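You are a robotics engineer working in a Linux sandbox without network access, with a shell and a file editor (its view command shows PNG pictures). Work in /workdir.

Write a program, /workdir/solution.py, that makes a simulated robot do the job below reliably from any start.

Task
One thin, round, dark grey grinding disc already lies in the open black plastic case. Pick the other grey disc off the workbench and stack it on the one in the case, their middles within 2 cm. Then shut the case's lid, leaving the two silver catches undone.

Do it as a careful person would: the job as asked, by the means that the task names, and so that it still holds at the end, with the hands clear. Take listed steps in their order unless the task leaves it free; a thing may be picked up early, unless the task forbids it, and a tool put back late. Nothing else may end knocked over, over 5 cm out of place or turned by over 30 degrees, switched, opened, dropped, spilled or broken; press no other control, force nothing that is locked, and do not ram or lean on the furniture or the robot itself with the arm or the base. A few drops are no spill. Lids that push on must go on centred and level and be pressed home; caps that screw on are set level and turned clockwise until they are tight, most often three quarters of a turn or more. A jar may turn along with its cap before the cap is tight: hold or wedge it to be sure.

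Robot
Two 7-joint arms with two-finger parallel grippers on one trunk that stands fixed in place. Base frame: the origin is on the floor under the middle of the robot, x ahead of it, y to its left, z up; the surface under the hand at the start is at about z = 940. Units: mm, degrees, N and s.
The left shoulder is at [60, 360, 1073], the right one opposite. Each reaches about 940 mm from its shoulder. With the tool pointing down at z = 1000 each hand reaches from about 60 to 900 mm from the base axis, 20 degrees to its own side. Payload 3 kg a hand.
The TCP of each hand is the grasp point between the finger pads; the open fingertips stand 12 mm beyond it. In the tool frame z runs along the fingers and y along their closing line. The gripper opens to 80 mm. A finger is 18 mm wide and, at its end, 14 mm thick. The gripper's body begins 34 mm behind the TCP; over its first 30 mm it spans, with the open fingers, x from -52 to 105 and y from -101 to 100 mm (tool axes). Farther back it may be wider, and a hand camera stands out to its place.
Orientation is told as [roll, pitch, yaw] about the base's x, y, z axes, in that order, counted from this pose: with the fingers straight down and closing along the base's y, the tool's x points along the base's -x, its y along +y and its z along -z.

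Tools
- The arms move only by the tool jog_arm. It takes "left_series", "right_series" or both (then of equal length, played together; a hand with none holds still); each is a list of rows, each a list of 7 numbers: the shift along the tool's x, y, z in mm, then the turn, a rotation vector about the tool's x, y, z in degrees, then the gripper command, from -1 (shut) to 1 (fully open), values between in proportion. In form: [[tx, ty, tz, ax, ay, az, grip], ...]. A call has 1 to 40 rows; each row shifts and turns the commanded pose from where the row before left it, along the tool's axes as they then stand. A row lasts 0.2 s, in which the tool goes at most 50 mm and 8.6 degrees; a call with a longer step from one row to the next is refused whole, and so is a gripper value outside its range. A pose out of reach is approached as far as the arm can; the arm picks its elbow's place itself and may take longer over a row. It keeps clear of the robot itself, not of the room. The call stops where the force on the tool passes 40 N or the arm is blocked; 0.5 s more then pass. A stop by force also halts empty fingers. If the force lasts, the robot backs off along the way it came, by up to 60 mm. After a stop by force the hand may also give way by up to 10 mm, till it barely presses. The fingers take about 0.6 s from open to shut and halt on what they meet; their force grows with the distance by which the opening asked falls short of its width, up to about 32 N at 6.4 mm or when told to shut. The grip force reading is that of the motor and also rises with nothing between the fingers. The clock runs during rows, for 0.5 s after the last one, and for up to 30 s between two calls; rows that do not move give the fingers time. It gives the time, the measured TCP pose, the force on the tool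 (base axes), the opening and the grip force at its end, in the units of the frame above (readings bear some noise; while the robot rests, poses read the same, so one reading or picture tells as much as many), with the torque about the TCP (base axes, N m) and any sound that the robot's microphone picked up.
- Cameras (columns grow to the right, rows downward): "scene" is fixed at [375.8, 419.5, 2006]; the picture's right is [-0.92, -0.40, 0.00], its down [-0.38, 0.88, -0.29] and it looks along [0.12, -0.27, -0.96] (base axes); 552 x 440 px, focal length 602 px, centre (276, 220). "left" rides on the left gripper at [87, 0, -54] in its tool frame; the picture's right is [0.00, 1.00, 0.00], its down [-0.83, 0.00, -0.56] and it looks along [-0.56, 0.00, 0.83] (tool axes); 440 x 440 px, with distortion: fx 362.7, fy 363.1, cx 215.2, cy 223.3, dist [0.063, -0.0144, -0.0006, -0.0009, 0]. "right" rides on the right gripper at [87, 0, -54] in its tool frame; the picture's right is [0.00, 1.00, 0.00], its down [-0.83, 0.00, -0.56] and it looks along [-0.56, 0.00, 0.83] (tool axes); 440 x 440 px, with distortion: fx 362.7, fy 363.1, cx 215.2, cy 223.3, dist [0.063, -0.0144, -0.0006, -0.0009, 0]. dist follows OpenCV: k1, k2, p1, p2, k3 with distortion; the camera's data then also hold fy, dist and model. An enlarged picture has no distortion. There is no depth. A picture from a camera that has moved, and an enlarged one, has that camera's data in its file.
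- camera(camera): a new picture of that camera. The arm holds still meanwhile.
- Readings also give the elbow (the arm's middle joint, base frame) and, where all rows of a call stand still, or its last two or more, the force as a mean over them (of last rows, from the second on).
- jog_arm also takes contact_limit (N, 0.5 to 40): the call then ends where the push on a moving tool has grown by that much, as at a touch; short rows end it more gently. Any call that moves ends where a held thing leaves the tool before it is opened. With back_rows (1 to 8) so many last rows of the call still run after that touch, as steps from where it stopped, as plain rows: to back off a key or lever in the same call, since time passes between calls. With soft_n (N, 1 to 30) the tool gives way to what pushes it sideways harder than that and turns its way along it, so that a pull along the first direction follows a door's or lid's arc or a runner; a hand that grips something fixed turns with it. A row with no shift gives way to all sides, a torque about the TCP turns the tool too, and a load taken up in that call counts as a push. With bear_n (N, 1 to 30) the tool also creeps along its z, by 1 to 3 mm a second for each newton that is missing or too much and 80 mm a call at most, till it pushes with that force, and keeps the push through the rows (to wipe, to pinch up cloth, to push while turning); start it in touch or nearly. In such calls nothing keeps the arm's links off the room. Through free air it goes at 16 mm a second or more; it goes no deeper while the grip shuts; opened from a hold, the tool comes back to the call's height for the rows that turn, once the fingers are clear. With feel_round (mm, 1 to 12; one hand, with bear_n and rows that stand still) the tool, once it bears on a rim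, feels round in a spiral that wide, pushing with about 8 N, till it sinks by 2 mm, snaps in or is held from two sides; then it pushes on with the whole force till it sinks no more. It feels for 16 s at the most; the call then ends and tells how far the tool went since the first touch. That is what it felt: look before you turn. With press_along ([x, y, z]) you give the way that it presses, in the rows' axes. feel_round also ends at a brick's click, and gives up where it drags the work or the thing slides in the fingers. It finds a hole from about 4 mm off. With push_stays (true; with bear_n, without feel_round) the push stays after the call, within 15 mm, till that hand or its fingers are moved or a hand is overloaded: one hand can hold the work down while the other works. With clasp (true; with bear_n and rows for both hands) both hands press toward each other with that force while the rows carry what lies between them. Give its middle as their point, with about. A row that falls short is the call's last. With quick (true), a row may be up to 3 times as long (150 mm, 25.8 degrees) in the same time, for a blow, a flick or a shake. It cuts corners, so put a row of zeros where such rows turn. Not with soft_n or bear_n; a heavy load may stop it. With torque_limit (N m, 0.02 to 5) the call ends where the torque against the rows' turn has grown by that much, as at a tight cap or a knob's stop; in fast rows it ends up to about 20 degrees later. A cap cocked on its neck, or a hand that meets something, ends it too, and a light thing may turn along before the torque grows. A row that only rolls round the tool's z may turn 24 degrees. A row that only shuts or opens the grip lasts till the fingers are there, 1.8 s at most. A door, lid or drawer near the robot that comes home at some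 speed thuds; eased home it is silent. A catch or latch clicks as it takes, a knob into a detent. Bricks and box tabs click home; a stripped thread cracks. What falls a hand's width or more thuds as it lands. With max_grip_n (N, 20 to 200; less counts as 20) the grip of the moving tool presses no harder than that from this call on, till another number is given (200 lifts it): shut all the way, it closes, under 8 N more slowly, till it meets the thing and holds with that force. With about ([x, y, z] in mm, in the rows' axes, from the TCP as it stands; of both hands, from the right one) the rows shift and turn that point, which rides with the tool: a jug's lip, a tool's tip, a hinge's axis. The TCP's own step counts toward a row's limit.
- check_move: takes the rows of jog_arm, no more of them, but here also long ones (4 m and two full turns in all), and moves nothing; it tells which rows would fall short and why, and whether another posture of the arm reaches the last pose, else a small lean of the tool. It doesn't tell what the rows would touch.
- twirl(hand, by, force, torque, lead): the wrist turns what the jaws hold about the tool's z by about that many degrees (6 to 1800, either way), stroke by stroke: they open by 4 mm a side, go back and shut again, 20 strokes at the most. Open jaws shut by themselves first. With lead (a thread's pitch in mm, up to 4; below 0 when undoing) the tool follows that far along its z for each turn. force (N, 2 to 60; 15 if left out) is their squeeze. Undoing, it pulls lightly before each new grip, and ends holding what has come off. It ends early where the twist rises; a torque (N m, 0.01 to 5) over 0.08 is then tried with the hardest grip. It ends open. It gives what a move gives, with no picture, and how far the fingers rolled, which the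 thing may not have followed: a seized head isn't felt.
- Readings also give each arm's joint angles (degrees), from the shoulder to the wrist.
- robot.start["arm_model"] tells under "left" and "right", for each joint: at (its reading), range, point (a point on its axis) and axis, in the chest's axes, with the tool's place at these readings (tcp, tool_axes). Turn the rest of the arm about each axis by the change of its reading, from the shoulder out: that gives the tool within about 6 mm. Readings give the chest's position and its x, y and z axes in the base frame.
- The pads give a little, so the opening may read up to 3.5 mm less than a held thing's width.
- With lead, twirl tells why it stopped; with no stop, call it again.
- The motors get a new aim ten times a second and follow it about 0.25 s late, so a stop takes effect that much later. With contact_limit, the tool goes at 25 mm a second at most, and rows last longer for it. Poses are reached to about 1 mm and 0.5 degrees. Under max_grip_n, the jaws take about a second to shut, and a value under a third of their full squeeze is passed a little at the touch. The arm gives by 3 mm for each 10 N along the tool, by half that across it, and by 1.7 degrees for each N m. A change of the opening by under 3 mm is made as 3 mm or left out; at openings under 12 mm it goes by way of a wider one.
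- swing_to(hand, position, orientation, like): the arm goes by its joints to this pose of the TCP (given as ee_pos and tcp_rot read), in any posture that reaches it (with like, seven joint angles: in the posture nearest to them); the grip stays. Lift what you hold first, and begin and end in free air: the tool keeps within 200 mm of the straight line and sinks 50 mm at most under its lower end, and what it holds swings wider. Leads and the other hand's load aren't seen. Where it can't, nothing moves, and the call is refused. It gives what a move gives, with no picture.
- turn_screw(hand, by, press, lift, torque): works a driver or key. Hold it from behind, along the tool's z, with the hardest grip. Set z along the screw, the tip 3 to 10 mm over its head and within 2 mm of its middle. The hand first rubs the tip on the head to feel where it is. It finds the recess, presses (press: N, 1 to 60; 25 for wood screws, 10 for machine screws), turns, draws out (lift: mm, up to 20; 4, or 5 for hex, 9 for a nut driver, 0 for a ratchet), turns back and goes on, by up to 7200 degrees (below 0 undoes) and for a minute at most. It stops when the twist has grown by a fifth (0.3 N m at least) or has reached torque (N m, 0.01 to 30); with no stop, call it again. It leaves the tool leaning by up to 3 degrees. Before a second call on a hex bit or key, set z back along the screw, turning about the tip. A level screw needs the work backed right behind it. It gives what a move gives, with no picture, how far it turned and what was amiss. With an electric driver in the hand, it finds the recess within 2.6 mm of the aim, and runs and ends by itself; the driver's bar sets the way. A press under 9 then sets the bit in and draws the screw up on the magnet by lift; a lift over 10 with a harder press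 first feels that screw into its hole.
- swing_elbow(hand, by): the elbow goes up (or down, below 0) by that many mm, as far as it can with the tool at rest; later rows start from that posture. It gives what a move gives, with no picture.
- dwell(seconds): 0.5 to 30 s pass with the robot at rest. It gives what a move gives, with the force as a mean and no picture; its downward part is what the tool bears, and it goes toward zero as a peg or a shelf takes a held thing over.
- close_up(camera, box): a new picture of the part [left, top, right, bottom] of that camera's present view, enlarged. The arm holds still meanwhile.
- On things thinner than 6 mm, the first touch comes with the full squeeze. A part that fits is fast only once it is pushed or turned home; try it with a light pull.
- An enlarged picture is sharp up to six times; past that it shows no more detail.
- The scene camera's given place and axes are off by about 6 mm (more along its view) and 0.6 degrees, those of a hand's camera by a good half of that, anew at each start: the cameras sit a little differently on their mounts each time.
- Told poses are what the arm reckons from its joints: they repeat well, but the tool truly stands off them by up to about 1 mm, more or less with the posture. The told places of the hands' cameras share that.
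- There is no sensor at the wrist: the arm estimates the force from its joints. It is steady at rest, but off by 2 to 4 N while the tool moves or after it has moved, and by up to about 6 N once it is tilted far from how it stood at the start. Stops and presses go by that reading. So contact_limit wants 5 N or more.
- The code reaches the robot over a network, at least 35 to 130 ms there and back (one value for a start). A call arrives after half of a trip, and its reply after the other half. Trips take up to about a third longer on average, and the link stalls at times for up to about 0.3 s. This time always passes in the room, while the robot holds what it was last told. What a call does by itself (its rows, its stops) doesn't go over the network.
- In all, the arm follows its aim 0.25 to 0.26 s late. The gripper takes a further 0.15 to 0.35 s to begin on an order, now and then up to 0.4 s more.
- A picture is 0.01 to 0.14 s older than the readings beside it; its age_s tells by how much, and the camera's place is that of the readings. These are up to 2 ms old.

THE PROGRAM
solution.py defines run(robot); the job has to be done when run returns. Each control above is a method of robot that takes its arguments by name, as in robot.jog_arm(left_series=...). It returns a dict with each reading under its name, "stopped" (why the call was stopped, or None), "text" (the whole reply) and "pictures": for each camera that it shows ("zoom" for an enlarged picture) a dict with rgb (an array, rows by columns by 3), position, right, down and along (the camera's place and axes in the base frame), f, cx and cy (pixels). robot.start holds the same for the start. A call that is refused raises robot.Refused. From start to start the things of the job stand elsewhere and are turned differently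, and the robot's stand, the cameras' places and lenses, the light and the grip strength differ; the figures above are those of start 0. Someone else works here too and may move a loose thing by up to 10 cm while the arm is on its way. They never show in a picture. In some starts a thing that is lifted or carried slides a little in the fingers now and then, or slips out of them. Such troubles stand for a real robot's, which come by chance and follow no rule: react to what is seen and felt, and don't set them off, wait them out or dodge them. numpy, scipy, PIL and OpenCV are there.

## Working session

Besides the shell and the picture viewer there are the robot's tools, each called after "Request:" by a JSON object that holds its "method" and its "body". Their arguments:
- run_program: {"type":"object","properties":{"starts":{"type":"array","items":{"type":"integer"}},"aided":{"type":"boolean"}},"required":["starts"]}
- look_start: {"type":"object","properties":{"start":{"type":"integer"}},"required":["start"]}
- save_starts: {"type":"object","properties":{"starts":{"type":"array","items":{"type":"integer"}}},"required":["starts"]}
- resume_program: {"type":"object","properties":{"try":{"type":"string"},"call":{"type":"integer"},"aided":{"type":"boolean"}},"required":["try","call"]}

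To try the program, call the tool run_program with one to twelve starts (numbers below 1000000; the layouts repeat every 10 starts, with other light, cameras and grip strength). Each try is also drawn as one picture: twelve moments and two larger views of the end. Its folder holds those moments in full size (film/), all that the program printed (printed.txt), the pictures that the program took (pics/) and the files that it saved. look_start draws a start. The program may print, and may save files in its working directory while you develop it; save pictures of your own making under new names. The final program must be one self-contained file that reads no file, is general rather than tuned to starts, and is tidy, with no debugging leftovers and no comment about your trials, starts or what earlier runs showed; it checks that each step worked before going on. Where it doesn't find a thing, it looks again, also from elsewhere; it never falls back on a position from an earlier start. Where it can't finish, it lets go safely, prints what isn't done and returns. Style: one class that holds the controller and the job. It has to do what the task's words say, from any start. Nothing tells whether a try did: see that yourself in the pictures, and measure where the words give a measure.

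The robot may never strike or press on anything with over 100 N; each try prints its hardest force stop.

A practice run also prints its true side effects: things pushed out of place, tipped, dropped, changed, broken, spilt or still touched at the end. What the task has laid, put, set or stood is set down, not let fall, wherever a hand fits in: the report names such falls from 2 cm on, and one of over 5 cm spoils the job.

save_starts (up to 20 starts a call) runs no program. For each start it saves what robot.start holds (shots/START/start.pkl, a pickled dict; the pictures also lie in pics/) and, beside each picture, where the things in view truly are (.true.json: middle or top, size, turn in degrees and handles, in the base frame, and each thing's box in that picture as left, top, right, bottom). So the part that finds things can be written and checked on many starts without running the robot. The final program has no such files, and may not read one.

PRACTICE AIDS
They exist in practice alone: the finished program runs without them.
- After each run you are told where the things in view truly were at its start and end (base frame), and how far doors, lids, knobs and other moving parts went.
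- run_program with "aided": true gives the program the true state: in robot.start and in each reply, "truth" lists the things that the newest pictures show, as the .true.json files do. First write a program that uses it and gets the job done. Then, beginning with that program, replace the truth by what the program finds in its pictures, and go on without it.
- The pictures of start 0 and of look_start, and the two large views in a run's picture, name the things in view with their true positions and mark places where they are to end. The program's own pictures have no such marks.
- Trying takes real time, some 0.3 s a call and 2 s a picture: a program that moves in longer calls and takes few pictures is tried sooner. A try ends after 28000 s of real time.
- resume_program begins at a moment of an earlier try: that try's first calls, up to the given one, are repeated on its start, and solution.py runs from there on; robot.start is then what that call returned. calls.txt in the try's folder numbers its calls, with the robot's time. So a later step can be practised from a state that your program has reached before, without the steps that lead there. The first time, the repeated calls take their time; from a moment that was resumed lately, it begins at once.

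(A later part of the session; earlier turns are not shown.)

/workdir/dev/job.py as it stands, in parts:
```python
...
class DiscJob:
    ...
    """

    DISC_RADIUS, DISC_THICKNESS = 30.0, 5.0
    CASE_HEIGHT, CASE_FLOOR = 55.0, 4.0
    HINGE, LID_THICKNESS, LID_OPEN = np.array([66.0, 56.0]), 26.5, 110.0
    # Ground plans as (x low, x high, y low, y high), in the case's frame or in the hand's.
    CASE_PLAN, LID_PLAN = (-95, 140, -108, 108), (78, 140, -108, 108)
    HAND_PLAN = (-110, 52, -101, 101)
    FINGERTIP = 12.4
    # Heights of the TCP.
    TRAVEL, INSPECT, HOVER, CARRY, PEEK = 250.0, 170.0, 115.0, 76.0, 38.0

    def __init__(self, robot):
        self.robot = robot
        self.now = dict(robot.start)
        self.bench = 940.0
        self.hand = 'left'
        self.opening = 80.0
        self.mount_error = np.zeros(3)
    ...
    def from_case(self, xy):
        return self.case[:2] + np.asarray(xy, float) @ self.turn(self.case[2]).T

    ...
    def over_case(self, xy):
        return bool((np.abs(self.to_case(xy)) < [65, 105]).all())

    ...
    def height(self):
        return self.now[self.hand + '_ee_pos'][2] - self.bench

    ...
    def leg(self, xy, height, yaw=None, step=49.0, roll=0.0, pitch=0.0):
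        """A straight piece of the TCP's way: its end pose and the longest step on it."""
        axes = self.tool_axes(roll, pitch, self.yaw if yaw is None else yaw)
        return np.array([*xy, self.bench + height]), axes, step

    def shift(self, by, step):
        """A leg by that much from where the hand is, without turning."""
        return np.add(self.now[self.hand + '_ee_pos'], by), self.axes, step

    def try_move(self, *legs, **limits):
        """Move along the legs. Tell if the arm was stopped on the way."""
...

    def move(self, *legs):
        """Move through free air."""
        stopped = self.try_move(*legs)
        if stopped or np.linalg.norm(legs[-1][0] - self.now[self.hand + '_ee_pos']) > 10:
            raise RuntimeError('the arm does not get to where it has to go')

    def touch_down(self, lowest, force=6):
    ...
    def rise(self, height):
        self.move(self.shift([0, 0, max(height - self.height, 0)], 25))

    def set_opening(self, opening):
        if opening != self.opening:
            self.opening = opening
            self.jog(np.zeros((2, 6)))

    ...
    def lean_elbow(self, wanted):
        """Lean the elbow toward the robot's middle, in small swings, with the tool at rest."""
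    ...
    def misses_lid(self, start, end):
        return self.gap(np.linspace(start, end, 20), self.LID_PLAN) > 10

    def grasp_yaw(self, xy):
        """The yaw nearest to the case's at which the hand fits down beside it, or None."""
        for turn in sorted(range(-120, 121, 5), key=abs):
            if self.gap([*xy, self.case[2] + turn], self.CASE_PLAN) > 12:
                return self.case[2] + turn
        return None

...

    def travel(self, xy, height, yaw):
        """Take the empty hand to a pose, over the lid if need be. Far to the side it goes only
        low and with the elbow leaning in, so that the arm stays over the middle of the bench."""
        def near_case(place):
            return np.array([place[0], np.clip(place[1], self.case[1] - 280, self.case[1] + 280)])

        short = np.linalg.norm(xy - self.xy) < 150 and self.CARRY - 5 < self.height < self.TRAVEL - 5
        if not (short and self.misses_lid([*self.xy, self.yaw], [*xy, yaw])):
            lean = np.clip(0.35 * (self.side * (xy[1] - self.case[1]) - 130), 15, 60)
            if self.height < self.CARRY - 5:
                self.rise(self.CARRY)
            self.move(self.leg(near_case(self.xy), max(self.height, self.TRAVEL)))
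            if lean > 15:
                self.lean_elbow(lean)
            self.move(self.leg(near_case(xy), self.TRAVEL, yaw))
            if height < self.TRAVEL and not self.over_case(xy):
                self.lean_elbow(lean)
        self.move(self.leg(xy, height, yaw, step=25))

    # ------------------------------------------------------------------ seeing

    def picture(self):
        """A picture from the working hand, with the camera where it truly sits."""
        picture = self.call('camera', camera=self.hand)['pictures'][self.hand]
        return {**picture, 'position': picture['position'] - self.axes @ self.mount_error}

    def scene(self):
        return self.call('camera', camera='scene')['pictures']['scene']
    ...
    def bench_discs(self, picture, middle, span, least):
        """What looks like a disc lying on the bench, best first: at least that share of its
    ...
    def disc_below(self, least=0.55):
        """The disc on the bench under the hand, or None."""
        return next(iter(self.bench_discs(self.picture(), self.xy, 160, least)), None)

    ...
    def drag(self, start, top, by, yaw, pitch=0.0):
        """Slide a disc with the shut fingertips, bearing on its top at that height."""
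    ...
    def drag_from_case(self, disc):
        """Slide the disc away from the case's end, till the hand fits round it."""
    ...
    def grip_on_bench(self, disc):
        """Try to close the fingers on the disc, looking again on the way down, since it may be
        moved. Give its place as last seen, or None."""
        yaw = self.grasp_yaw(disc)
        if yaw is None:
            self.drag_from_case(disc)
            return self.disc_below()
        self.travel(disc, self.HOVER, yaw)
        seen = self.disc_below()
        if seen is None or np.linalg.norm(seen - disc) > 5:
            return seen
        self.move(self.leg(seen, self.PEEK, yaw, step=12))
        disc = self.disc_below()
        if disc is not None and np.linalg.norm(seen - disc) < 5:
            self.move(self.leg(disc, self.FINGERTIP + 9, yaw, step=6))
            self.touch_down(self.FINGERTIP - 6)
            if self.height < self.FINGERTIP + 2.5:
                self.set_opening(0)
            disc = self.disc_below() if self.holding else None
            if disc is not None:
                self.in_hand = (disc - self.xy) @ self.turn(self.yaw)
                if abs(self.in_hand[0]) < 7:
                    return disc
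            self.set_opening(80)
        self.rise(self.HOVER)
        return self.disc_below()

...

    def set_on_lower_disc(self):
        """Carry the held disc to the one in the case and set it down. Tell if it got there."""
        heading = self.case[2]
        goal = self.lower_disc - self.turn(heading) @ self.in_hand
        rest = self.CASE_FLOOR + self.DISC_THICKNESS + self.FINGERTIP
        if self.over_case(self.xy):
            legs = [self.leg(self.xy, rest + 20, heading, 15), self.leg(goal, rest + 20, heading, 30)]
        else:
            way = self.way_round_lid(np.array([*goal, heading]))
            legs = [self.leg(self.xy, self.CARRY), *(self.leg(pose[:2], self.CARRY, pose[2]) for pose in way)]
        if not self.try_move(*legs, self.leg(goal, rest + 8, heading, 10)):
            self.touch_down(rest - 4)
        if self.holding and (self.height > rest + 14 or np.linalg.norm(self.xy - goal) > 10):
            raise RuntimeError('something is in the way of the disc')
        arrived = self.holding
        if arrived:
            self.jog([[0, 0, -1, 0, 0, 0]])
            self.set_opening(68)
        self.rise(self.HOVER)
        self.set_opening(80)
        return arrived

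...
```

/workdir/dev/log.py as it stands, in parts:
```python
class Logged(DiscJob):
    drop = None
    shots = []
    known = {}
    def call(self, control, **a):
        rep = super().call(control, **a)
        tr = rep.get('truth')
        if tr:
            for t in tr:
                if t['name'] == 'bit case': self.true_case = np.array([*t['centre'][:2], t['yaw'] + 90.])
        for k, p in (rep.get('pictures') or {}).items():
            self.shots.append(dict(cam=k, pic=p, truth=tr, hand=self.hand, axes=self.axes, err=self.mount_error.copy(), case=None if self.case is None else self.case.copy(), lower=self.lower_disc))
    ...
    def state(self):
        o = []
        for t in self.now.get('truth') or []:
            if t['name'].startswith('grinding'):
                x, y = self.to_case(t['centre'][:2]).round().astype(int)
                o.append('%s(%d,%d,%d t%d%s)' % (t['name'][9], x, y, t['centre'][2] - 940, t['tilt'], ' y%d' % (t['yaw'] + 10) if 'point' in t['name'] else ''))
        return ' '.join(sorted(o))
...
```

Request:
{"method": "run_program", "body": {"starts": [120,121,122,123,124,125,126,127,128,129], "aided": true}}

```text
start 120: the program ran to its end; ended at 83 s after 58 calls; force stops 0; side effects: none; picture: runs/014_start120/film.png
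truly, at the start (base frame, mm): grinding disc middle [660.0, 464.0, 942.0], turned 163.0 degrees; grinding disc middle [495.0, 95.0, 946.0], turned 180.0 degrees; bit case lid middle [599.0, 117.0, 1054.0], turned to 110.0 degrees (shut 0.0, open 110.0); left catch of the bit case middle [444.0, 248.0, 970.0], turned to 70.0 degrees (shut 0.0, open 70.0); grinding point middle [509.0, 194.0, 951.0], turned -10.0 degrees; right catch of the bit case middle [408.0, 48.0, 970.0], turned to 70.0 degrees (shut 0.0, open 70.0); grinding point middle [504.0, 165.0, 951.0], turned -10.0 degrees; bit case middle [500.0, 135.0, 967.0], turned -100.0 degrees; brown paper middle [412.0, -80.0, 941.0], its own corners [[446.0, 23.0, 940.0], [361.0, 16.0, 940.0], [378.0, -183.0, 940.0], [463.0, -176.0, 940.0]], 100% lying open
truly, at the end (base frame, mm): grinding disc middle [494.0, 95.0, 951.0], turned 163.0 degrees; bit case lid middle [499.0, 135.0, 1009.0], turned to -0.0 degrees (shut 0.0, open 110.0); bit case middle [500.0, 135.0, 967.0], turned -100.0 degrees; left catch of the bit case middle [444.0, 248.0, 970.0], turned to 70.0 degrees (shut 0.0, open 70.0); right catch of the bit case middle [408.0, 48.0, 970.0], turned to 70.0 degrees (shut 0.0, open 70.0); brown paper middle [412.0, -80.0, 941.0], its own corners [[446.0, 23.0, 940.0], [361.0, 16.0, 940.0], [378.0, -183.0, 940.0], [463.0, -176.0, 940.0]], 100% lying open; rag middle [571.0, -297.0, 954.0], its own corners [[580.0, -276.0, 941.0], [488.0, -247.0, 941.0], [577.0, -405.0, 941.0], [700.0, -310.0, 941.0]], 27% lying open
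truly, parts that move: bit case lid turns from 0 (shut) to 110 (open) degrees: 110 at the start, -0 to 110 on the way, -0 at the end; left catch of the bit case turns from 0 (shut) to 70 (open) degrees: 70 at the start, 70 to 70 on the way, 70 at the end; right catch of the bit case turns from 0 (shut) to 70 (open) degrees: 70 at the start, 70 to 70 on the way, 70 at the end; radio volume knob turns from 0 (shut) to 270 (open) degrees: 0 at the start, 0 to 0 on the way, 0 at the end; radio tuning knob turns from 0 (shut) to 270 (open) degrees: 0 at the start, 0 to 0 on the way, 0 at the end
calib True [-3.3  0.1  9.2] case [499.7 135.9  -9.9] lower [494.5  96.8]
bench [ 90. 344.] -> [102. 352.] 
bench [102. 352.] -> [103. 353.] HELD [0.5 1.3] yaw -10
insp [  0.8 -39.5  14.    0.    0. ] low [  0.8 -39.5] d(1,-41,11 t0) d(2,-41,6 t0) p(-1,29,11 t0 y0) p(-1,59,11 t0 y0)
Done: the disc is stacked and the lid is shut.

start 121: the program ran to its end; ended at 97 s after 71 calls; force stops 0; side effects: none; picture: runs/014_start121/film.png
truly, at the start (base frame, mm): grinding disc middle [598.0, 312.0, 942.0], turned 115.0 degrees; grinding disc middle [445.0, 95.0, 946.0], turned 180.0 degrees; bit case lid middle [549.0, 117.0, 1054.0], turned to 110.0 degrees (shut 0.0, open 110.0); right catch of the bit case middle [358.0, 48.0, 970.0], turned to 70.0 degrees (shut 0.0, open 70.0); brown paper middle [362.0, -80.0, 941.0], its own corners [[396.0, 23.0, 940.0], [311.0, 16.0, 940.0], [328.0, -183.0, 940.0], [413.0, -176.0, 940.0]], 100% lying open; bit case middle [450.0, 135.0, 967.0], turned -100.0 degrees; left catch of the bit case middle [394.0, 248.0, 970.0], turned to 70.0 degrees (shut 0.0, open 70.0); grinding point middle [454.0, 165.0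, 951.0], turned -10.0 degrees; grinding point middle [459.0, 194.0, 951.0], turned -10.0 degrees
truly, at the end (base frame, mm): grinding disc middle [444.0, 96.0, 951.0], turned 115.0 degrees; bit case lid middle [449.0, 135.0, 1009.0], turned to -0.0 degrees (shut 0.0, open 110.0); bit case middle [450.0, 135.0, 967.0], turned -100.0 degrees; right catch of the bit case middle [358.0, 48.0, 970.0], turned to 70.0 degrees (shut 0.0, open 70.0); left catch of the bit case middle [394.0, 248.0, 970.0], turned to 70.0 degrees (shut 0.0, open 70.0); brown paper middle [362.0, -80.0, 941.0], its own corners [[396.0, 23.0, 940.0], [311.0, 16.0, 940.0], [328.0, -183.0, 940.0], [413.0, -176.0, 940.0]], 100% lying open; rag middle [521.0, -297.0, 954.0], its own corners [[530.0, -276.0, 941.0], [439.0, -247.0, 941.0], [527.0, -404.0, 941.0], [650.0, -310.0, 941.0]], 27% lying open
truly, parts that move: bit case lid turns from 0 (shut) to 110 (open) degrees: 110 at the start, -0 to 110 on the way, -0 at the end; right catch of the bit case turns from 0 (shut) to 70 (open) degrees: 70 at the start, 70 to 70 on the way, 70 at the end; left catch of the bit case turns from 0 (shut) to 70 (open) degrees: 70 at the start, 70 to 70 on the way, 70 at the end; radio volume knob turns from 0 (shut) to 270 (open) degrees: 0 at the start, 0 to 0 on the way, 0 at the end; radio tuning knob turns from 0 (shut) to 270 (open) degrees: 0 at the start, 0 to 0 on the way, 0 at the end
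calib True [ 6.4  1.8 -5.2] case [450.7 133.1  -9.9] lower [446.4  94.7]
bench [117. 205.] -> [115. 201.] 
bench [115. 201.] -> None 
search d(1,-38,6 t0) d(30,221,2 t0) p(-2,32,11 t0 y0) p(-2,61,11 t0 y0)
bench [ 32. 225.] -> [ 32. 219.] HELD [-0.  -0.5] yaw -9
insp [  1.8 -38.4  14.    0.    0. ] low [  1.8 -38.4] d(0,-38,11 t0) d(1,-38,6 t0) p(-2,32,11 t0 y0) p(-2,61,11 t0 y0)
Done: the disc is stacked and the lid is shut.

start 122: the program ran to its end; ended at 83 s after 57 calls; force stops 0; side effects: none; picture: runs/014_start122/film.png
truly, at the start (base frame, mm): grinding disc middle [750.0, 594.0, 942.0], turned -104.0 degrees; grinding disc middle [545.0, 145.0, 946.0], turned 180.0 degrees; bit case lid middle [650.0, 167.0, 1054.0], turned to 110.0 degrees (shut 0.0, open 110.0); right catch of the bit case middle [458.0, 98.0, 970.0], turned to 70.0 degrees (shut 0.0, open 70.0); brown paper middle [462.0, -30.0, 941.0], its own corners [[496.0, 73.0, 940.0], [411.0, 66.0, 940.0], [428.0, -134.0, 940.0], [513.0, -126.0, 940.0]], 100% lying open; bit case middle [550.0, 185.0, 967.0], turned -100.0 degrees; left catch of the bit case middle [494.0, 298.0, 970.0], turned to 70.0 degrees (shut 0.0, open 70.0)
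truly, at the end (base frame, mm): grinding disc middle [545.0, 145.0, 951.0], turned -104.0 degrees; bit case lid middle [549.0, 185.0, 1009.0], turned to -0.0 degrees (shut 0.0, open 110.0); bit case middle [550.0, 185.0, 967.0], turned -100.0 degrees; right catch of the bit case middle [458.0, 98.0, 970.0], turned to 70.0 degrees (shut 0.0, open 70.0); left catch of the bit case middle [494.0, 298.0, 970.0], turned to 70.0 degrees (shut 0.0, open 70.0); brown paper middle [462.0, -30.0, 941.0], its own corners [[496.0, 73.0, 940.0], [411.0, 66.0, 940.0], [428.0, -134.0, 940.0], [513.0, -126.0, 940.0]], 100% lying open; rag middle [621.0, -247.0, 954.0], its own corners [[630.0, -226.0, 941.0], [538.0, -197.0, 941.0], [627.0, -355.0, 941.0], [750.0, -260.0, 941.0]], 27% lying open
truly, parts that move: bit case lid turns from 0 (shut) to 110 (open) degrees: 110 at the start, -0 to 110 on the way, -0 at the end; right catch of the bit case turns from 0 (shut) to 70 (open) degrees: 70 at the start, 70 to 70 on the way, 70 at the end; left catch of the bit case turns from 0 (shut) to 70 (open) degrees: 70 at the start, 70 to 70 on the way, 70 at the end; radio volume knob turns from 0 (shut) to 270 (open) degrees: 0 at the start, 0 to 0 on the way, 0 at the end; radio tuning knob turns from 0 (shut) to 270 (open) degrees: 0 at the start, 0 to 0 on the way, 0 at the end
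calib True [-3.4 -5.7  0.5] case [549.2 184.4 -10.1] lower [544.1 145.5]
bench [127. 416.] -> [126. 438.] 
bench [126. 438.] -> [126. 438.] HELD [-0.2  0.8] yaw -10
insp [  2.1 -39.2  14.    0.    0. ] low [  2.1 -39.2] d(3,-40,11 t0) d(3,-40,6 t0) p(-1,31,11 t0 y0) p(-1,60,11 t0 y0)
Done: the disc is stacked and the lid is shut.

start 123: the program ran to its end; ended at 79 s after 55 calls; force stops 0; side effects: none; picture: runs/014_start123/film.png
truly, at the start (base frame, mm): grinding disc middle [588.0, 352.0, 942.0], turned -19.0 degrees; grinding disc middle [495.0, 45.0, 946.0], turned 180.0 degrees; bit case lid middle [599.0, 67.0, 1054.0], turned to 110.0 degrees (shut 0.0, open 110.0); left catch of the bit case middle [444.0, 198.0, 970.0], turned to 70.0 degrees (shut 0.0, open 70.0); grinding point middle [509.0, 144.0, 951.0], turned -10.0 degrees; right catch of the bit case middle [408.0, -2.0, 970.0], turned to 70.0 degrees (shut 0.0, open 70.0); grinding point middle [504.0, 115.0, 951.0], turned -10.0 degrees; bit case middle [500.0, 85.0, 967.0], turned -100.0 degrees; brown paper middle [412.0, -130.0, 941.0], its own corners [[446.0, -27.0, 940.0], [361.0, -34.0, 940.0], [378.0, -233.0, 940.0], [463.0, -226.0, 940.0]], 100% lying open
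truly, at the end (base frame, mm): grinding disc middle [496.0, 44.0, 951.0], turned -19.0 degrees; bit case lid middle [499.0, 85.0, 1009.0], turned to -0.0 degrees (shut 0.0, open 110.0); bit case middle [500.0, 85.0, 967.0], turned -100.0 degrees; right catch of the bit case middle [408.0, -2.0, 970.0], turned to 70.0 degrees (shut 0.0, open 70.0); left catch of the bit case middle [444.0, 198.0, 970.0], turned to 70.0 degrees (shut 0.0, open 70.0); brown paper middle [412.0, -130.0, 941.0], its own corners [[446.0, -27.0, 940.0], [361.0, -34.0, 940.0], [378.0, -233.0, 940.0], [463.0, -226.0, 940.0]], 100% lying open; rag middle [571.0, -347.0, 954.0], its own corners [[580.0, -326.0, 941.0], [489.0, -297.0, 941.0], [577.0, -454.0, 941.0], [700.0, -360.0, 941.0]], 27% lying open
truly, parts that move: bit case lid turns from 0 (shut) to 110 (open) degrees: 110 at the start, -0 to 110 on the way, -0 at the end; left catch of the bit case turns from 0 (shut) to 70 (open) degrees: 70 at the start, 70 to 70 on the way, 70 at the end; right catch of the bit case turns from 0 (shut) to 70 (open) degrees: 70 at the start, 70 to 70 on the way, 70 at the end; radio volume knob turns from 0 (shut) to 270 (open) degrees: 0 at the start, 0 to 0 on the way, 0 at the end; radio tuning knob turns from 0 (shut) to 270 (open) degrees: 0 at the start, 0 to 0 on the way, 0 at the end
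calib True [-0.6 -2.6 -1. ] case [500.2  83.3  -9.9] lower [496.   43.3]
bench [ 40. 275.] -> [ 40. 278.] HELD [-0.7 -0.7] yaw -10
insp [  3.3 -40.6  14.    0.    0. ] low [  3.3 -40.6] d(1,-39,6 t0) d(3,-39,11 t0) p(-2,32,11 t0 y0) p(-2,61,11 t0 y0)
Done: the disc is stacked and the lid is shut.

start 124: the program ran to its end; ended at 79 s after 56 calls; force stops 0; side effects: none; picture: runs/014_start124/film.png
truly, at the start (base frame, mm): grinding disc middle [521.0, 316.0, 942.0], turned 79.0 degrees; grinding disc middle [445.0, 95.0, 946.0], turned 180.0 degrees; bit case lid middle [549.0, 117.0, 1054.0], turned to 110.0 degrees (shut 0.0, open 110.0); right catch of the bit case middle [358.0, 48.0, 970.0], turned to 70.0 degrees (shut 0.0, open 70.0); brown paper middle [362.0, -80.0, 941.0], its own corners [[396.0, 23.0, 940.0], [311.0, 16.0, 940.0], [328.0, -183.0, 940.0], [413.0, -176.0, 940.0]], 100% lying open; bit case middle [450.0, 135.0, 967.0], turned -100.0 degrees; grinding point middle [454.0, 165.0, 951.0], turned -10.0 degrees; left catch of the bit case middle [394.0, 248.0, 970.0], turned to 70.0 degrees (shut 0.0, open 70.0); rag middle [521.0, -297.0, 954.0], its own corners [[530.0, -276.0, 941.0], [439.0, -247.0, 941.0], [527.0, -404.0, 941.0], [650.0, -310.0, 941.0]], 27% lying open; grinding point middle [459.0, 194.0, 951.0], turned -10.0 degrees
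truly, at the end (base frame, mm): grinding disc middle [443.0, 95.0, 951.0], turned 160.0 degrees; bit case lid middle [449.0, 135.0, 1009.0], turned to -0.0 degrees (shut 0.0, open 110.0); bit case middle [450.0, 135.0, 967.0], turned -100.0 degrees; right catch of the bit case middle [358.0, 48.0, 970.0], turned to 70.0 degrees (shut 0.0, open 70.0); left catch of the bit case middle [394.0, 248.0, 970.0], turned to 70.0 degrees (shut 0.0, open 70.0); brown paper middle [362.0, -80.0, 941.0], its own corners [[396.0, 23.0, 940.0], [311.0, 16.0, 940.0], [328.0, -183.0, 940.0], [413.0, -176.0, 940.0]], 100% lying open; rag middle [521.0, -297.0, 954.0], its own corners [[530.0, -276.0, 941.0], [439.0, -247.0, 941.0], [527.0, -404.0, 941.0], [650.0, -310.0, 941.0]], 27% lying open; squeeze bottle middle [625.0, -570.0, 1060.0], turned -180.0 degrees
truly, parts that move: bit case lid turns from 0 (shut) to 110 (open) degrees: 110 at the start, -0 to 110 on the way, -0 at the end; right catch of the bit case turns from 0 (shut) to 70 (open) degrees: 70 at the start, 70 to 70 on the way, 70 at the end; left catch of the bit case turns from 0 (shut) to 70 (open) degrees: 70 at the start, 70 to 70 on the way, 70 at the end; radio volume knob turns from 0 (shut) to 270 (open) degrees: 0 at the start, 0 to 0 on the way, 0 at the end; radio tuning knob turns from 0 (shut) to 270 (open) degrees: 0 at the start, 0 to 0 on the way, 0 at the end
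calib True [ 1.6 -0.2  0. ] case [448.2 133.8  -9.7] lower [443.1  94.8]
bench [ 42. 198.] -> [ 40. 191.] 
bench [ 40. 191.] -> [ 41. 191.] HELD [ 0.9 -0.5] yaw -90
insp [ -0.3 -39.7  14.    0.    0. ] low [ -0.3 -39.7] d(1,-39,11 t0) d(3,-39,6 t0) p(0,32,11 t0 y0) p(0,61,11 t0 y0)
Done: the disc is stacked and the lid is shut.

start 125: the program ran to its end; ended at 80 s after 57 calls; force stops 0; side effects: none; picture: runs/014_start125/film.png
truly, at the start (base frame, mm): grinding disc middle [713.0, 404.0, 942.0], turned 140.0 degrees; grinding disc middle [445.0, 145.0, 946.0], turned 180.0 degrees; bit case lid middle [549.0, 167.0, 1054.0], turned to 110.0 degrees (shut 0.0, open 110.0); right catch of the bit case middle [358.0, 98.0, 970.0], turned to 70.0 degrees (shut 0.0, open 70.0); bit case middle [450.0, 185.0, 967.0], turned -100.0 degrees; brown paper middle [362.0, -30.0, 941.0], its own corners [[396.0, 73.0, 940.0], [311.0, 66.0, 940.0], [328.0, -133.0, 940.0], [413.0, -126.0, 940.0]], 100% lying open; grinding point middle [454.0, 215.0, 951.0], turned -10.0 degrees; left catch of the bit case middle [394.0, 298.0, 970.0], turned to 70.0 degrees (shut 0.0, open 70.0); grinding point middle [459.0, 244.0, 951.0], turned -10.0 degrees; rag middle [521.0, -247.0, 954.0], its own corners [[530.0, -226.0, 941.0], [439.0, -197.0, 941.0], [527.0, -354.0, 941.0], [650.0, -260.0, 941.0]], 27% lying open
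truly, at the end (base frame, mm): grinding disc middle [446.0, 144.0, 951.0], turned 140.0 degrees; bit case lid middle [449.0, 185.0, 1009.0], turned to -0.0 degrees (shut 0.0, open 110.0); bit case middle [450.0, 185.0, 967.0], turned -100.0 degrees; right catch of the bit case middle [358.0, 98.0, 970.0], turned to 70.0 degrees (shut 0.0, open 70.0); left catch of the bit case middle [394.0, 298.0, 970.0], turned to 70.0 degrees (shut 0.0, open 70.0); rag middle [521.0, -247.0, 954.0], its own corners [[530.0, -226.0, 941.0], [439.0, -197.0, 941.0], [527.0, -354.0, 941.0], [650.0, -260.0, 941.0]], 27% lying open; brown paper middle [362.0, -30.0, 941.0], its own corners [[396.0, 73.0, 940.0], [311.0, 66.0, 940.0], [328.0, -133.0, 940.0], [413.0, -126.0, 940.0]], 100% lying open; squeeze bottle middle [625.0, -520.0, 1060.0], turned -180.0 degrees; steel rod middle [540.0, -615.0, 945.0], turned -158.0 degrees
truly, parts that move: bit case lid turns from 0 (shut) to 110 (open) degrees: 110 at the start, -0 to 110 on the way, -0 at the end; right catch of the bit case turns from 0 (shut) to 70 (open) degrees: 70 at the start, 70 to 70 on the way, 70 at the end; left catch of the bit case turns from 0 (shut) to 70 (open) degrees: 70 at the start, 70 to 70 on the way, 70 at the end; radio volume knob turns from 0 (shut) to 270 (open) degrees: 0 at the start, 0 to 0 on the way, 0 at the end; radio tuning knob turns from 0 (shut) to 270 (open) degrees: 0 at the start, 0 to 0 on the way, 0 at the end
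calib True [ 0.1 -1.1  4.1] case [447.7 184.9  -9.7] lower [443.1 145.4]
bench [203. 266.] -> [223. 261.] 
bench [223. 261.] -> [223. 260.] HELD [-0.  0.] yaw -9
insp [  3.  -40.2  14.    0.    0. ] low [  3.  -40.2] d(4,-40,6 t0) d(5,-41,11 t0) p(1,31,11 t0 y0) p(1,60,11 t0 y0)
Done: the disc is stacked and the lid is shut.

start 126: the program ran to its end; ended at 97 s after 74 calls; force stops 0; side effects: none; picture: runs/014_start126/film.png
truly, at the start (base frame, mm): grinding disc middle [528.0, 480.0, 942.0], turned -103.0 degrees; grinding disc middle [495.0, 95.0, 946.0], turned 180.0 degrees; bit case lid middle [599.0, 117.0, 1054.0], turned to 110.0 degrees (shut 0.0, open 110.0); right catch of the bit case middle [408.0, 48.0, 970.0], turned to 70.0 degrees (shut 0.0, open 70.0); left catch of the bit case middle [444.0, 248.0, 970.0], turned to 70.0 degrees (shut 0.0, open 70.0); brown paper middle [412.0, -80.0, 941.0], its own corners [[446.0, 23.0, 940.0], [361.0, 16.0, 940.0], [378.0, -183.0, 940.0], [463.0, -176.0, 940.0]], 100% lying open; bit case middle [500.0, 135.0, 967.0], turned -100.0 degrees; grinding point middle [509.0, 194.0, 951.0], turned -10.0 degrees
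truly, at the end (base frame, mm): grinding disc middle [496.0, 95.0, 951.0], turned -107.0 degrees; bit case lid middle [499.0, 135.0, 1009.0], turned to -0.0 degrees (shut 0.0, open 110.0); bit case middle [500.0, 135.0, 967.0], turned -100.0 degrees; left catch of the bit case middle [444.0, 248.0, 970.0], turned to 70.0 degrees (shut 0.0, open 70.0); right catch of the bit case middle [408.0, 48.0, 970.0], turned to 70.0 degrees (shut 0.0, open 70.0); brown paper middle [412.0, -80.0, 941.0], its own corners [[446.0, 23.0, 940.0], [361.0, 16.0, 940.0], [378.0, -183.0, 940.0], [463.0, -176.0, 940.0]], 100% lying open; rag middle [571.0, -297.0, 954.0], its own corners [[580.0, -276.0, 941.0], [488.0, -247.0, 941.0], [577.0, -405.0, 941.0], [700.0, -310.0, 941.0]], 27% lying open
truly, parts that move: bit case lid turns from 0 (shut) to 110 (open) degrees: 110 at the start, -0 to 110 on the way, -0 at the end; right catch of the bit case turns from 0 (shut) to 70 (open) degrees: 70 at the start, 70 to 70 on the way, 70 at the end; left catch of the bit case turns from 0 (shut) to 70 (open) degrees: 70 at the start, 70 to 70 on the way, 70 at the end; radio volume knob turns from 0 (shut) to 270 (open) degrees: 0 at the start, 0 to 0 on the way, 0 at the end; radio tuning knob turns from 0 (shut) to 270 (open) degrees: 0 at the start, 0 to 0 on the way, 0 at the end
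calib True [ 1.2 -2.5  0.9] case [498.9 135.3 -10.2] lower [493.9  96.2]
bench [-39. 344.] -> [-33. 344.] 
bench [-33. 344.] -> [  8. 385.] 
bench [  8. 385.] -> [  9. 386.] 
bench [  9. 386.] -> [  7. 386.] HELD [-1.9  0.9] yaw -10
insp [  4.  -39.4  14.    0.    0. ] low [  4.  -39.4] d(3,-40,6 t0) d(4,-40,11 t0) p(0,30,11 t0 y0) p(0,60,11 t0 y0)
Done: the disc is stacked and the lid is shut.

start 127: the program ran to its end; ended at 22 s after 20 calls; force stops 0; side effects: none; picture: runs/014_start127/film.png
truly, at the start (base frame, mm): grinding disc middle [803.0, 317.0, 942.0], turned 131.0 degrees; grinding disc middle [545.0, 95.0, 946.0], turned 180.0 degrees; bit case lid middle [649.0, 117.0, 1054.0], turned to 110.0 degrees (shut 0.0, open 110.0); left catch of the bit case middle [494.0, 248.0, 970.0], turned to 70.0 degrees (shut 0.0, open 70.0); grinding point middle [559.0, 194.0, 951.0], turned -10.0 degrees; brown paper middle [462.0, -80.0, 941.0], its own corners [[496.0, 23.0, 940.0], [411.0, 16.0, 940.0], [428.0, -184.0, 940.0], [513.0, -176.0, 940.0]], 100% lying open; rag middle [621.0, -297.0, 954.0], its own corners [[630.0, -276.0, 941.0], [538.0, -247.0, 941.0], [627.0, -405.0, 941.0], [750.0, -310.0, 941.0]], 27% lying open; grinding point middle [554.0, 165.0, 951.0], turned -10.0 degrees; bit case middle [550.0, 135.0, 967.0], turned -100.0 degrees; right catch of the bit case middle [458.0, 48.0, 970.0], turned to 70.0 degrees (shut 0.0, open 70.0)
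truly, at the end (base frame, mm): grinding disc middle [803.0, 317.0, 942.0], turned 131.0 degrees; grinding disc middle [545.0, 95.0, 946.0], turned 180.0 degrees; bit case lid middle [649.0, 117.0, 1054.0], turned to 110.0 degrees (shut 0.0, open 110.0); grinding point middle [559.0, 194.0, 951.0], turned -10.0 degrees; grinding point middle [554.0, 165.0, 951.0], turned -10.0 degrees; rag middle [621.0, -297.0, 954.0], its own corners [[630.0, -276.0, 941.0], [538.0, -247.0, 941.0], [627.0, -405.0, 941.0], [750.0, -310.0, 941.0]], 27% lying open; left catch of the bit case middle [494.0, 248.0, 970.0], turned to 70.0 degrees (shut 0.0, open 70.0); bit case middle [550.0, 135.0, 967.0], turned -100.0 degrees; radio middle [1092.0, 150.0, 1036.0], turned -90.0 degrees; radio volume knob middle [1041.0, 98.0, 996.0], turned to 0.0 degrees (shut 0.0, open 270.0); tall glass middle [1102.0, 431.0, 1015.0], turned 180.0 degrees; radio tuning knob middle [1041.0, 51.0, 996.0], turned to 0.0 degrees (shut 0.0, open 270.0); squeeze bottle middle [725.0, -570.0, 1060.0], turned 180.0 degrees; spring clamp middle [819.0, 677.0, 952.0], turned -120.0 degrees; brown paper middle [462.0, -80.0, 941.0], its own corners [[496.0, 23.0, 940.0], [411.0, 16.0, 940.0], [428.0, -184.0, 940.0], [513.0, -176.0, 940.0]], 100% lying open
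truly, parts that move: bit case lid turns from 0 (shut) to 110 (open) degrees: 110 at the start, 110 to 110 on the way, 110 at the end; left catch of the bit case turns from 0 (shut) to 70 (open) degrees: 70 at the start, 70 to 70 on the way, 70 at the end; right catch of the bit case turns from 0 (shut) to 70 (open) degrees: 70 at the start, 70 to 70 on the way, 70 at the end; radio volume knob turns from 0 (shut) to 270 (open) degrees: 0 at the start, 0 to 0 on the way, 0 at the end; radio tuning knob turns from 0 (shut) to 270 (open) degrees: 0 at the start, 0 to 0 on the way, 0 at the end
calib True [ 2.  -2.6  7.8] case [550.6 133.9 -10.5] lower [546.   94.9]
Not done: stack the disc and shut the lid; the arm does not get to where it has to go.

start 128: the program ran to its end; ended at 81 s after 57 calls; force stops 0; side effects: none; picture: runs/014_start128/film.png
truly, at the start (base frame, mm): grinding disc middle [705.0, 423.0, 942.0], turned -4.0 degrees; grinding disc middle [445.0, 95.0, 946.0], turned 180.0 degrees; bit case lid middle [549.0, 117.0, 1054.0], turned to 110.0 degrees (shut 0.0, open 110.0); right catch of the bit case middle [358.0, 48.0, 970.0], turned to 70.0 degrees (shut 0.0, open 70.0); left catch of the bit case middle [394.0, 248.0, 970.0], turned to 70.0 degrees (shut 0.0, open 70.0); brown paper middle [362.0, -80.0, 941.0], its own corners [[396.0, 23.0, 940.0], [311.0, 16.0, 940.0], [328.0, -183.0, 940.0], [413.0, -176.0, 940.0]], 100% lying open; bit case middle [450.0, 135.0, 967.0], turned -100.0 degrees; grinding point middle [454.0, 165.0, 951.0], turned -10.0 degrees; rag middle [521.0, -297.0, 954.0], its own corners [[530.0, -276.0, 941.0], [439.0, -247.0, 941.0], [527.0, -404.0, 941.0], [650.0, -310.0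, 941.0]], 27% lying open; grinding point middle [459.0, 194.0, 951.0], turned -10.0 degrees
truly, at the end (base frame, mm): grinding disc middle [449.0, 94.0, 951.0], turned -1.0 degrees; bit case lid middle [449.0, 135.0, 1009.0], turned to -0.0 degrees (shut 0.0, open 110.0); bit case middle [450.0, 135.0, 967.0], turned -100.0 degrees; left catch of the bit case middle [394.0, 248.0, 970.0], turned to 70.0 degrees (shut 0.0, open 70.0); right catch of the bit case middle [358.0, 48.0, 970.0], turned to 70.0 degrees (shut 0.0, open 70.0); brown paper middle [362.0, -80.0, 941.0], its own corners [[396.0, 23.0, 940.0], [311.0, 16.0, 940.0], [328.0, -183.0, 940.0], [413.0, -176.0, 940.0]], 100% lying open; rag middle [521.0, -297.0, 954.0], its own corners [[530.0, -276.0, 941.0], [439.0, -247.0, 941.0], [527.0, -404.0, 941.0], [650.0, -310.0, 941.0]], 27% lying open; squeeze bottle middle [625.0, -570.0, 1060.0], turned -180.0 degrees
truly, parts that move: bit case lid turns from 0 (shut) to 110 (open) degrees: 110 at the start, -0 to 110 on the way, -0 at the end; right catch of the bit case turns from 0 (shut) to 70 (open) degrees: 70 at the start, 70 to 70 on the way, 70 at the end; left catch of the bit case turns from 0 (shut) to 70 (open) degrees: 70 at the start, 70 to 70 on the way, 70 at the end; radio volume knob turns from 0 (shut) to 270 (open) degrees: 0 at the start, 0 to 0 on the way, 0 at the end; radio tuning knob turns from 0 (shut) to 270 (open) degrees: 0 at the start, 0 to 0 on the way, 0 at the end
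calib True [ 2.   0.7 -0.3] case [449.9 135.5  -9.7] lower [444.2  96.1]
bench [192. 337.] -> [202. 326.] 
bench [202. 326.] -> [200. 327.] HELD [-0.6  1.5] yaw -9
insp [  5.2 -40.2  14.    0.    0. ] low [  5.2 -40.2] d(2,-41,6 t0) d(6,-41,11 t0) p(-1,30,11 t0 y0) p(-1,59,11 t0 y0)
Done: the disc is stacked and the lid is shut.

start 129: the program ran to its end; ended at 100 s after 72 calls; force stops 0; side effects: none; picture: runs/014_start129/film.png
truly, at the start (base frame, mm): grinding disc middle [489.0, 652.0, 942.0], turned -89.0 degrees; grinding disc middle [445.0, 145.0, 946.0], turned 180.0 degrees; bit case lid middle [549.0, 167.0, 1054.0], turned to 110.0 degrees (shut 0.0, open 110.0); right catch of the bit case middle [358.0, 98.0, 970.0], turned to 70.0 degrees (shut 0.0, open 70.0); bit case middle [450.0, 185.0, 967.0], turned -100.0 degrees; brown paper middle [362.0, -30.0, 941.0], its own corners [[396.0, 73.0, 940.0], [311.0, 66.0, 940.0], [328.0, -133.0, 940.0], [413.0, -126.0, 940.0]], 100% lying open; grinding point middle [454.0, 215.0, 951.0], turned -10.0 degrees; grinding point middle [459.0, 244.0, 951.0], turned -10.0 degrees; left catch of the bit case middle [394.0, 298.0, 970.0], turned to 70.0 degrees (shut 0.0, open 70.0)
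truly, at the end (base frame, mm): grinding disc middle [443.0, 143.0, 951.0], turned -89.0 degrees; bit case lid middle [449.0, 185.0, 1009.0], turned to -0.0 degrees (shut 0.0, open 110.0); bit case middle [450.0, 185.0, 967.0], turned -100.0 degrees; left catch of the bit case middle [394.0, 298.0, 970.0], turned to 70.0 degrees (shut 0.0, open 70.0); right catch of the bit case middle [358.0, 97.0, 970.0], turned to 70.0 degrees (shut 0.0, open 70.0); brown paper middle [362.0, -30.0, 941.0], its own corners [[396.0, 73.0, 940.0], [311.0, 66.0, 940.0], [328.0, -133.0, 940.0], [413.0, -126.0, 940.0]], 100% lying open; rag middle [521.0, -247.0, 954.0], its own corners [[530.0, -226.0, 941.0], [439.0, -197.0, 941.0], [527.0, -354.0, 941.0], [650.0, -260.0, 941.0]], 27% lying open; squeeze bottle middle [625.0, -520.0, 1060.0], turned -180.0 degrees
truly, parts that move: bit case lid turns from 0 (shut) to 110 (open) degrees: 110 at the start, -0 to 110 on the way, -0 at the end; right catch of the bit case turns from 0 (shut) to 70 (open) degrees: 70 at the start, 70 to 70 on the way, 70 at the end; left catch of the bit case turns from 0 (shut) to 70 (open) degrees: 70 at the start, 70 to 70 on the way, 70 at the end; radio volume knob turns from 0 (shut) to 270 (open) degrees: 0 at the start, 0 to 0 on the way, 0 at the end; radio tuning knob turns from 0 (shut) to 270 (open) degrees: 0 at the start, 0 to 0 on the way, 0 at the end
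calib True [-1.2 -0.9  1.3] case [450.5 184.1 -10.3] lower [445.4 144.7]
bench [-45. 462.] -> [-61. 417.] 
bench [-61. 417.] -> [-60. 417.] 
bench [-60. 417.] -> [-61. 418.] HELD [-0.5  1.4] yaw -10
insp [  0.9 -41.6  14.    0.    0. ] low [  0.9 -41.6] d(0,-42,11 t0) d(2,-39,6 t0) p(-2,30,11 t0 y0) p(-2,60,11 t0 y0)
Done: the disc is stacked and the lid is shut.
```

```bash
cd /workdir && python - <<'E'
import pickle,numpy as np
np.set_printoptions(suppress=True,precision=1)
st=pickle.load(open('shots/0/start.pkl','rb'))
m=st['arm_model']['left']
for k in m: print(k,np.array(m[k]).round(2).tolist())
p=np.array(m['point'])
print(np.linalg.norm(p[3]-p[0]),np.linalg.norm(p[3]-p[1]),np.linalg.norm(p[5]-p[3]),np.array(m['tcp'])-p[5])
E
tail -8 runs/014_start127/calls.txt; grep -n "drag" dev/aid.py dev/job_v0.py dev/base.py | head -20; grep -l "drag" runs/*/printed.txt
```

```text
at [5.68, -47.03, -1.27, 130.07, -0.9, 96.95, 4.78]
range [[-164.0, 164.0], [-99.0, 99.0], [-164.0, 164.0], [6.0, 174.0], [-164.0, 164.0], [-33.0, 179.0], [-209.0, 119.0]]
point [[60.0, 360.0, 0.0], [60.0, 360.0, 0.0], [-170.1, 382.9, 215.4], [-114.0, 379.1, 275.7], [256.1, 350.0, 404.1], [256.1, 350.0, 404.1], [343.8, 342.8, 297.1]]
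axis [[0.0, 0.0, -1.0], [0.1, 1.0, 0.0], [0.73, -0.07, -0.68], [0.08, 1.0, -0.02], [-0.99, 0.08, -0.12], [0.08, 1.0, -0.0], [0.0, 0.0, 1.0]]
13 12.0 s jog_arm
14 12.9 s jog_arm
15 13.7 s jog_arm
16 13.8 s camera
17 16.1 s jog_arm
18 18.1 s swing_to
19 20.7 s jog_arm
20 21.7 s jog_armTraceback (most recent call last):
  File "<stdin>", line 5, in <module>
numpy._core._exceptions._UFuncOutputCastingError: Cannot cast ufunc 'multiply' output from dtype('float64') to dtype('bool') with casting rule 'same_kind'
```

View /workdir/runs/014_start127/film.png

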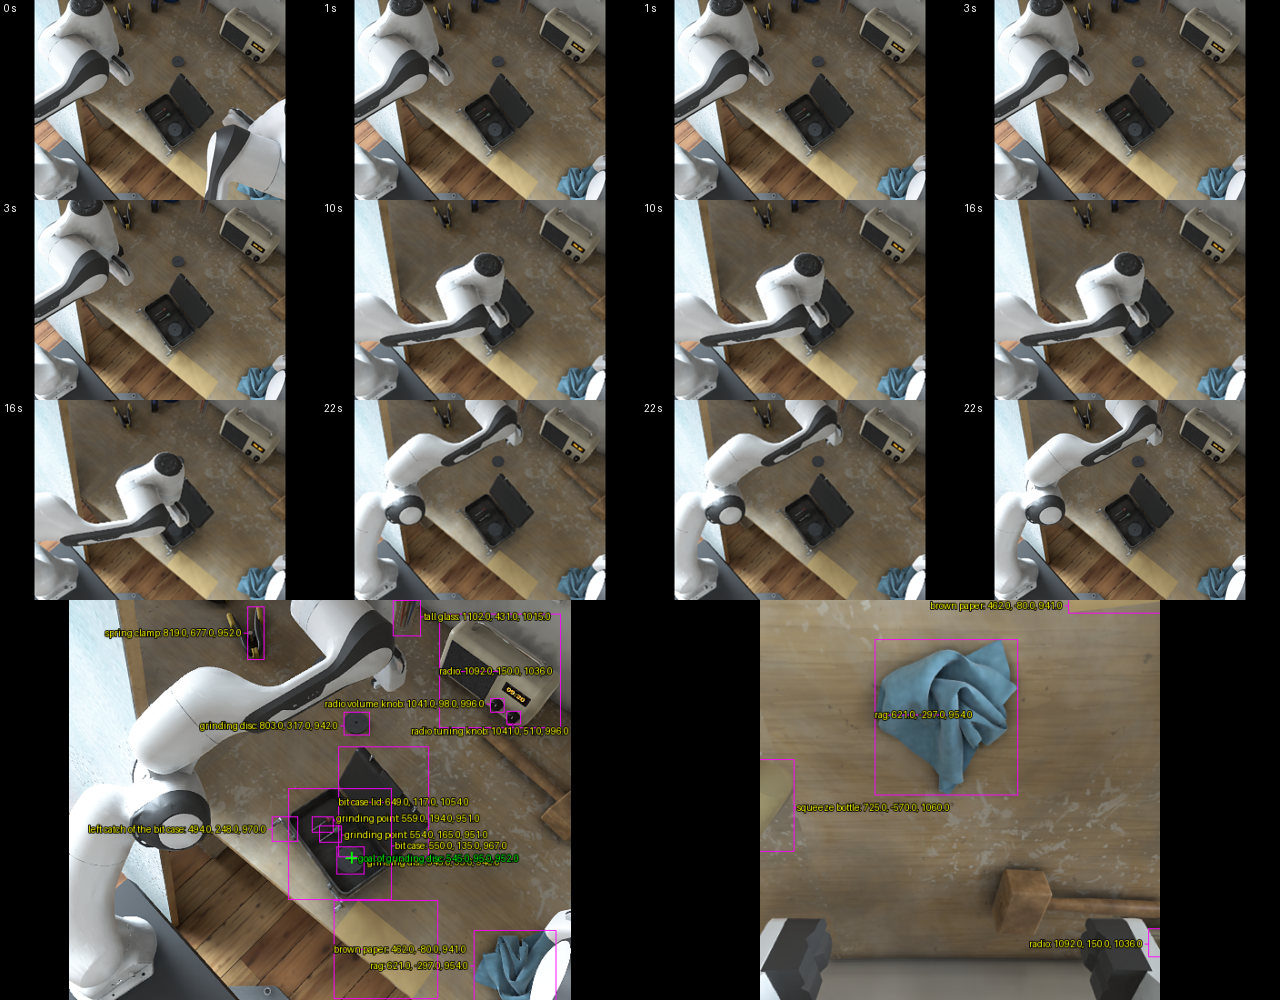

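```bash
cd /workdir && python - <<'E'
s=open('dev/job.py').read()
def rep(a,b):
    global s
    assert s.count(a)==1,(a,s.count(a))
    s=s.replace(a,b)
rep("""    FINGERTIP = 12.4
""","""    FINGERTIP = 12.4
    ARM_REACH, WRIST_BACK, WRIST_UP = 712.0, 88.0, 207.0
""")
rep('''    def shift(self, by, step):
''','''    def reachable(self, xy, height):
        """The place nearest to xy that the hand, pointing down, reaches at that height."""
        shoulder = np.add(self.now['chest position'], self.robot.start['arm_model'][self.hand]['point'][0])
        wrist = self.bench + height + self.WRIST_UP - shoulder[2]
        reach = np.sqrt(self.ARM_REACH ** 2 - wrist ** 2) + self.WRIST_BACK
        offset = xy - shoulder[:2]
        return shoulder[:2] + offset * min(1.0, reach / np.linalg.norm(offset))

    def shift(self, by, step):
''')
rep('''        self.move(self.shift([0, 0, max(height - self.height, 0)], 25))
''','''        if height > self.height:
            self.move(self.shift([*(self.reachable(self.xy, height) - self.xy), height - self.height], 25))
''')
a=s.index("    def travel(self"); b=s.index("    # ------------------------------------------------------------------ seeing")
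s=s[:a]+'''    def travel(self, xy, height, yaw):
        """Take the empty hand to a pose, or as near as it reaches, over the lid if need be. Far to
        the side it goes only low and with the elbow leaning in, to keep the arm over the bench."""
        def overhead(place):
            y = np.clip(place[1], self.case[1] - 280, self.case[1] + 280)
            return self.reachable(np.array([place[0], y]), self.TRAVEL)

        xy = self.reachable(xy, height)
        short = np.linalg.norm(xy - self.xy) < 150 and self.CARRY - 5 < self.height < self.TRAVEL - 5
        if not (short and self.misses_lid([*self.xy, self.yaw], [*xy, yaw])):
            lean = np.clip(0.35 * (self.side * (xy[1] - self.case[1]) - 130), 15, 60)
            self.rise(self.CARRY)
            self.move(self.leg(overhead(self.xy), max(self.height, self.TRAVEL)))
            if lean > 15:
                self.lean_elbow(lean)
            self.move(self.leg(overhead(xy), self.TRAVEL, yaw))
            if height < self.TRAVEL and not self.over_case(xy):
                self.lean_elbow(lean)
        self.move(self.leg(xy, height, yaw, step=25))

'''+s[b:]
rep('''    def move(self, *legs):
        """Move through free air."""
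''','''    def move(self, *legs):
        """Move through free air, unless the hand is there already."""
        if len(legs) == 1 and np.linalg.norm(legs[0][0] - self.now[self.hand + '_ee_pos']) < 1.5 \\
                and np.allclose(legs[0][1], self.axes, atol=0.01):
            return
''')
rep('''        yaw = self.grasp_yaw(disc)
        if yaw is None:
            self.drag_from_case(disc)
            return self.disc_below()
        self.travel(disc, self.HOVER, yaw)
        seen = self.disc_below()
        if seen is None or np.linalg.norm(seen - disc) > 5:
            return seen
''','''        yaw = self.grasp_yaw(disc)
        if yaw is None:
            self.drag_from_case(disc)
            return self.disc_below()
        self.travel(disc, self.HOVER, yaw)
        seen = self.disc_below()
        if seen is None or np.linalg.norm(seen - disc) > 5:
            return seen
        beyond = seen - self.reachable(seen, self.CARRY)
        if np.linalg.norm(beyond) > 1:
            out = beyond / np.linalg.norm(beyond)
            self.drag(seen - 15 * out, self.DISC_THICKNESS, -beyond - 30 * out, yaw, pitch=-20)
            return self.disc_below()
''')
rep("self.bench_discs(self.picture(), self.xy, 160, least)","self.bench_discs(self.picture(), self.xy, 200, least)")
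open('dev/job.py','w').write(s)

l=open('dev/log.py').read()
l=l.replace("    drop = None\n","    drop = None\n    put = None\n")
l=l.replace("    def set_on_lower_disc(self):\n",'''    def drag(self, *a, **k):
        b = self.state(); super().drag(*a, **k); self.picture(); print('drag', np.round(a[2]), b, '=>', self.state())
    def touch_down(self, *a, **k):
        r = super().touch_down(*a, **k)
        if self.put: print('   touch', r, round(self.height, 1))
        return r
    def set_on_lower_disc(self):
        self.puts = getattr(self, 'puts', 0) + 1
        if self.put and self.puts <= len(self.put):
            x, y, turn, push = self.put[self.puts - 1]
            xy = self.from_case([x, y]); yaw = self.case[2] + turn
            self.move(self.leg(self.xy, 30))
            if not self.try_move(self.leg(xy, 30, yaw), self.leg(xy, 16, yaw, 8)):
                self.touch_down(8)
            self.set_opening(80); self.rise(self.HOVER)
            d = self.disc_below()
            if d is not None and np.any(push):
                p = self.from_case(push) - self.case[:2]; n = p / np.linalg.norm(p)
                self.drag(d - 15 * n, 5, p, yaw, pitch=-15)
            print('PUT', self.state()); return False
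''')
open('dev/log.py','w').write(l)
E
cat dev/job.py dev/log.py | sed 's/    put = None/    put = [(230, 240, 0, (95, 10)), (40, 200, -90, (0, -58)), (130, 200, -90, (0, -55))]/' > solution.py
```

```text
(no output)
```

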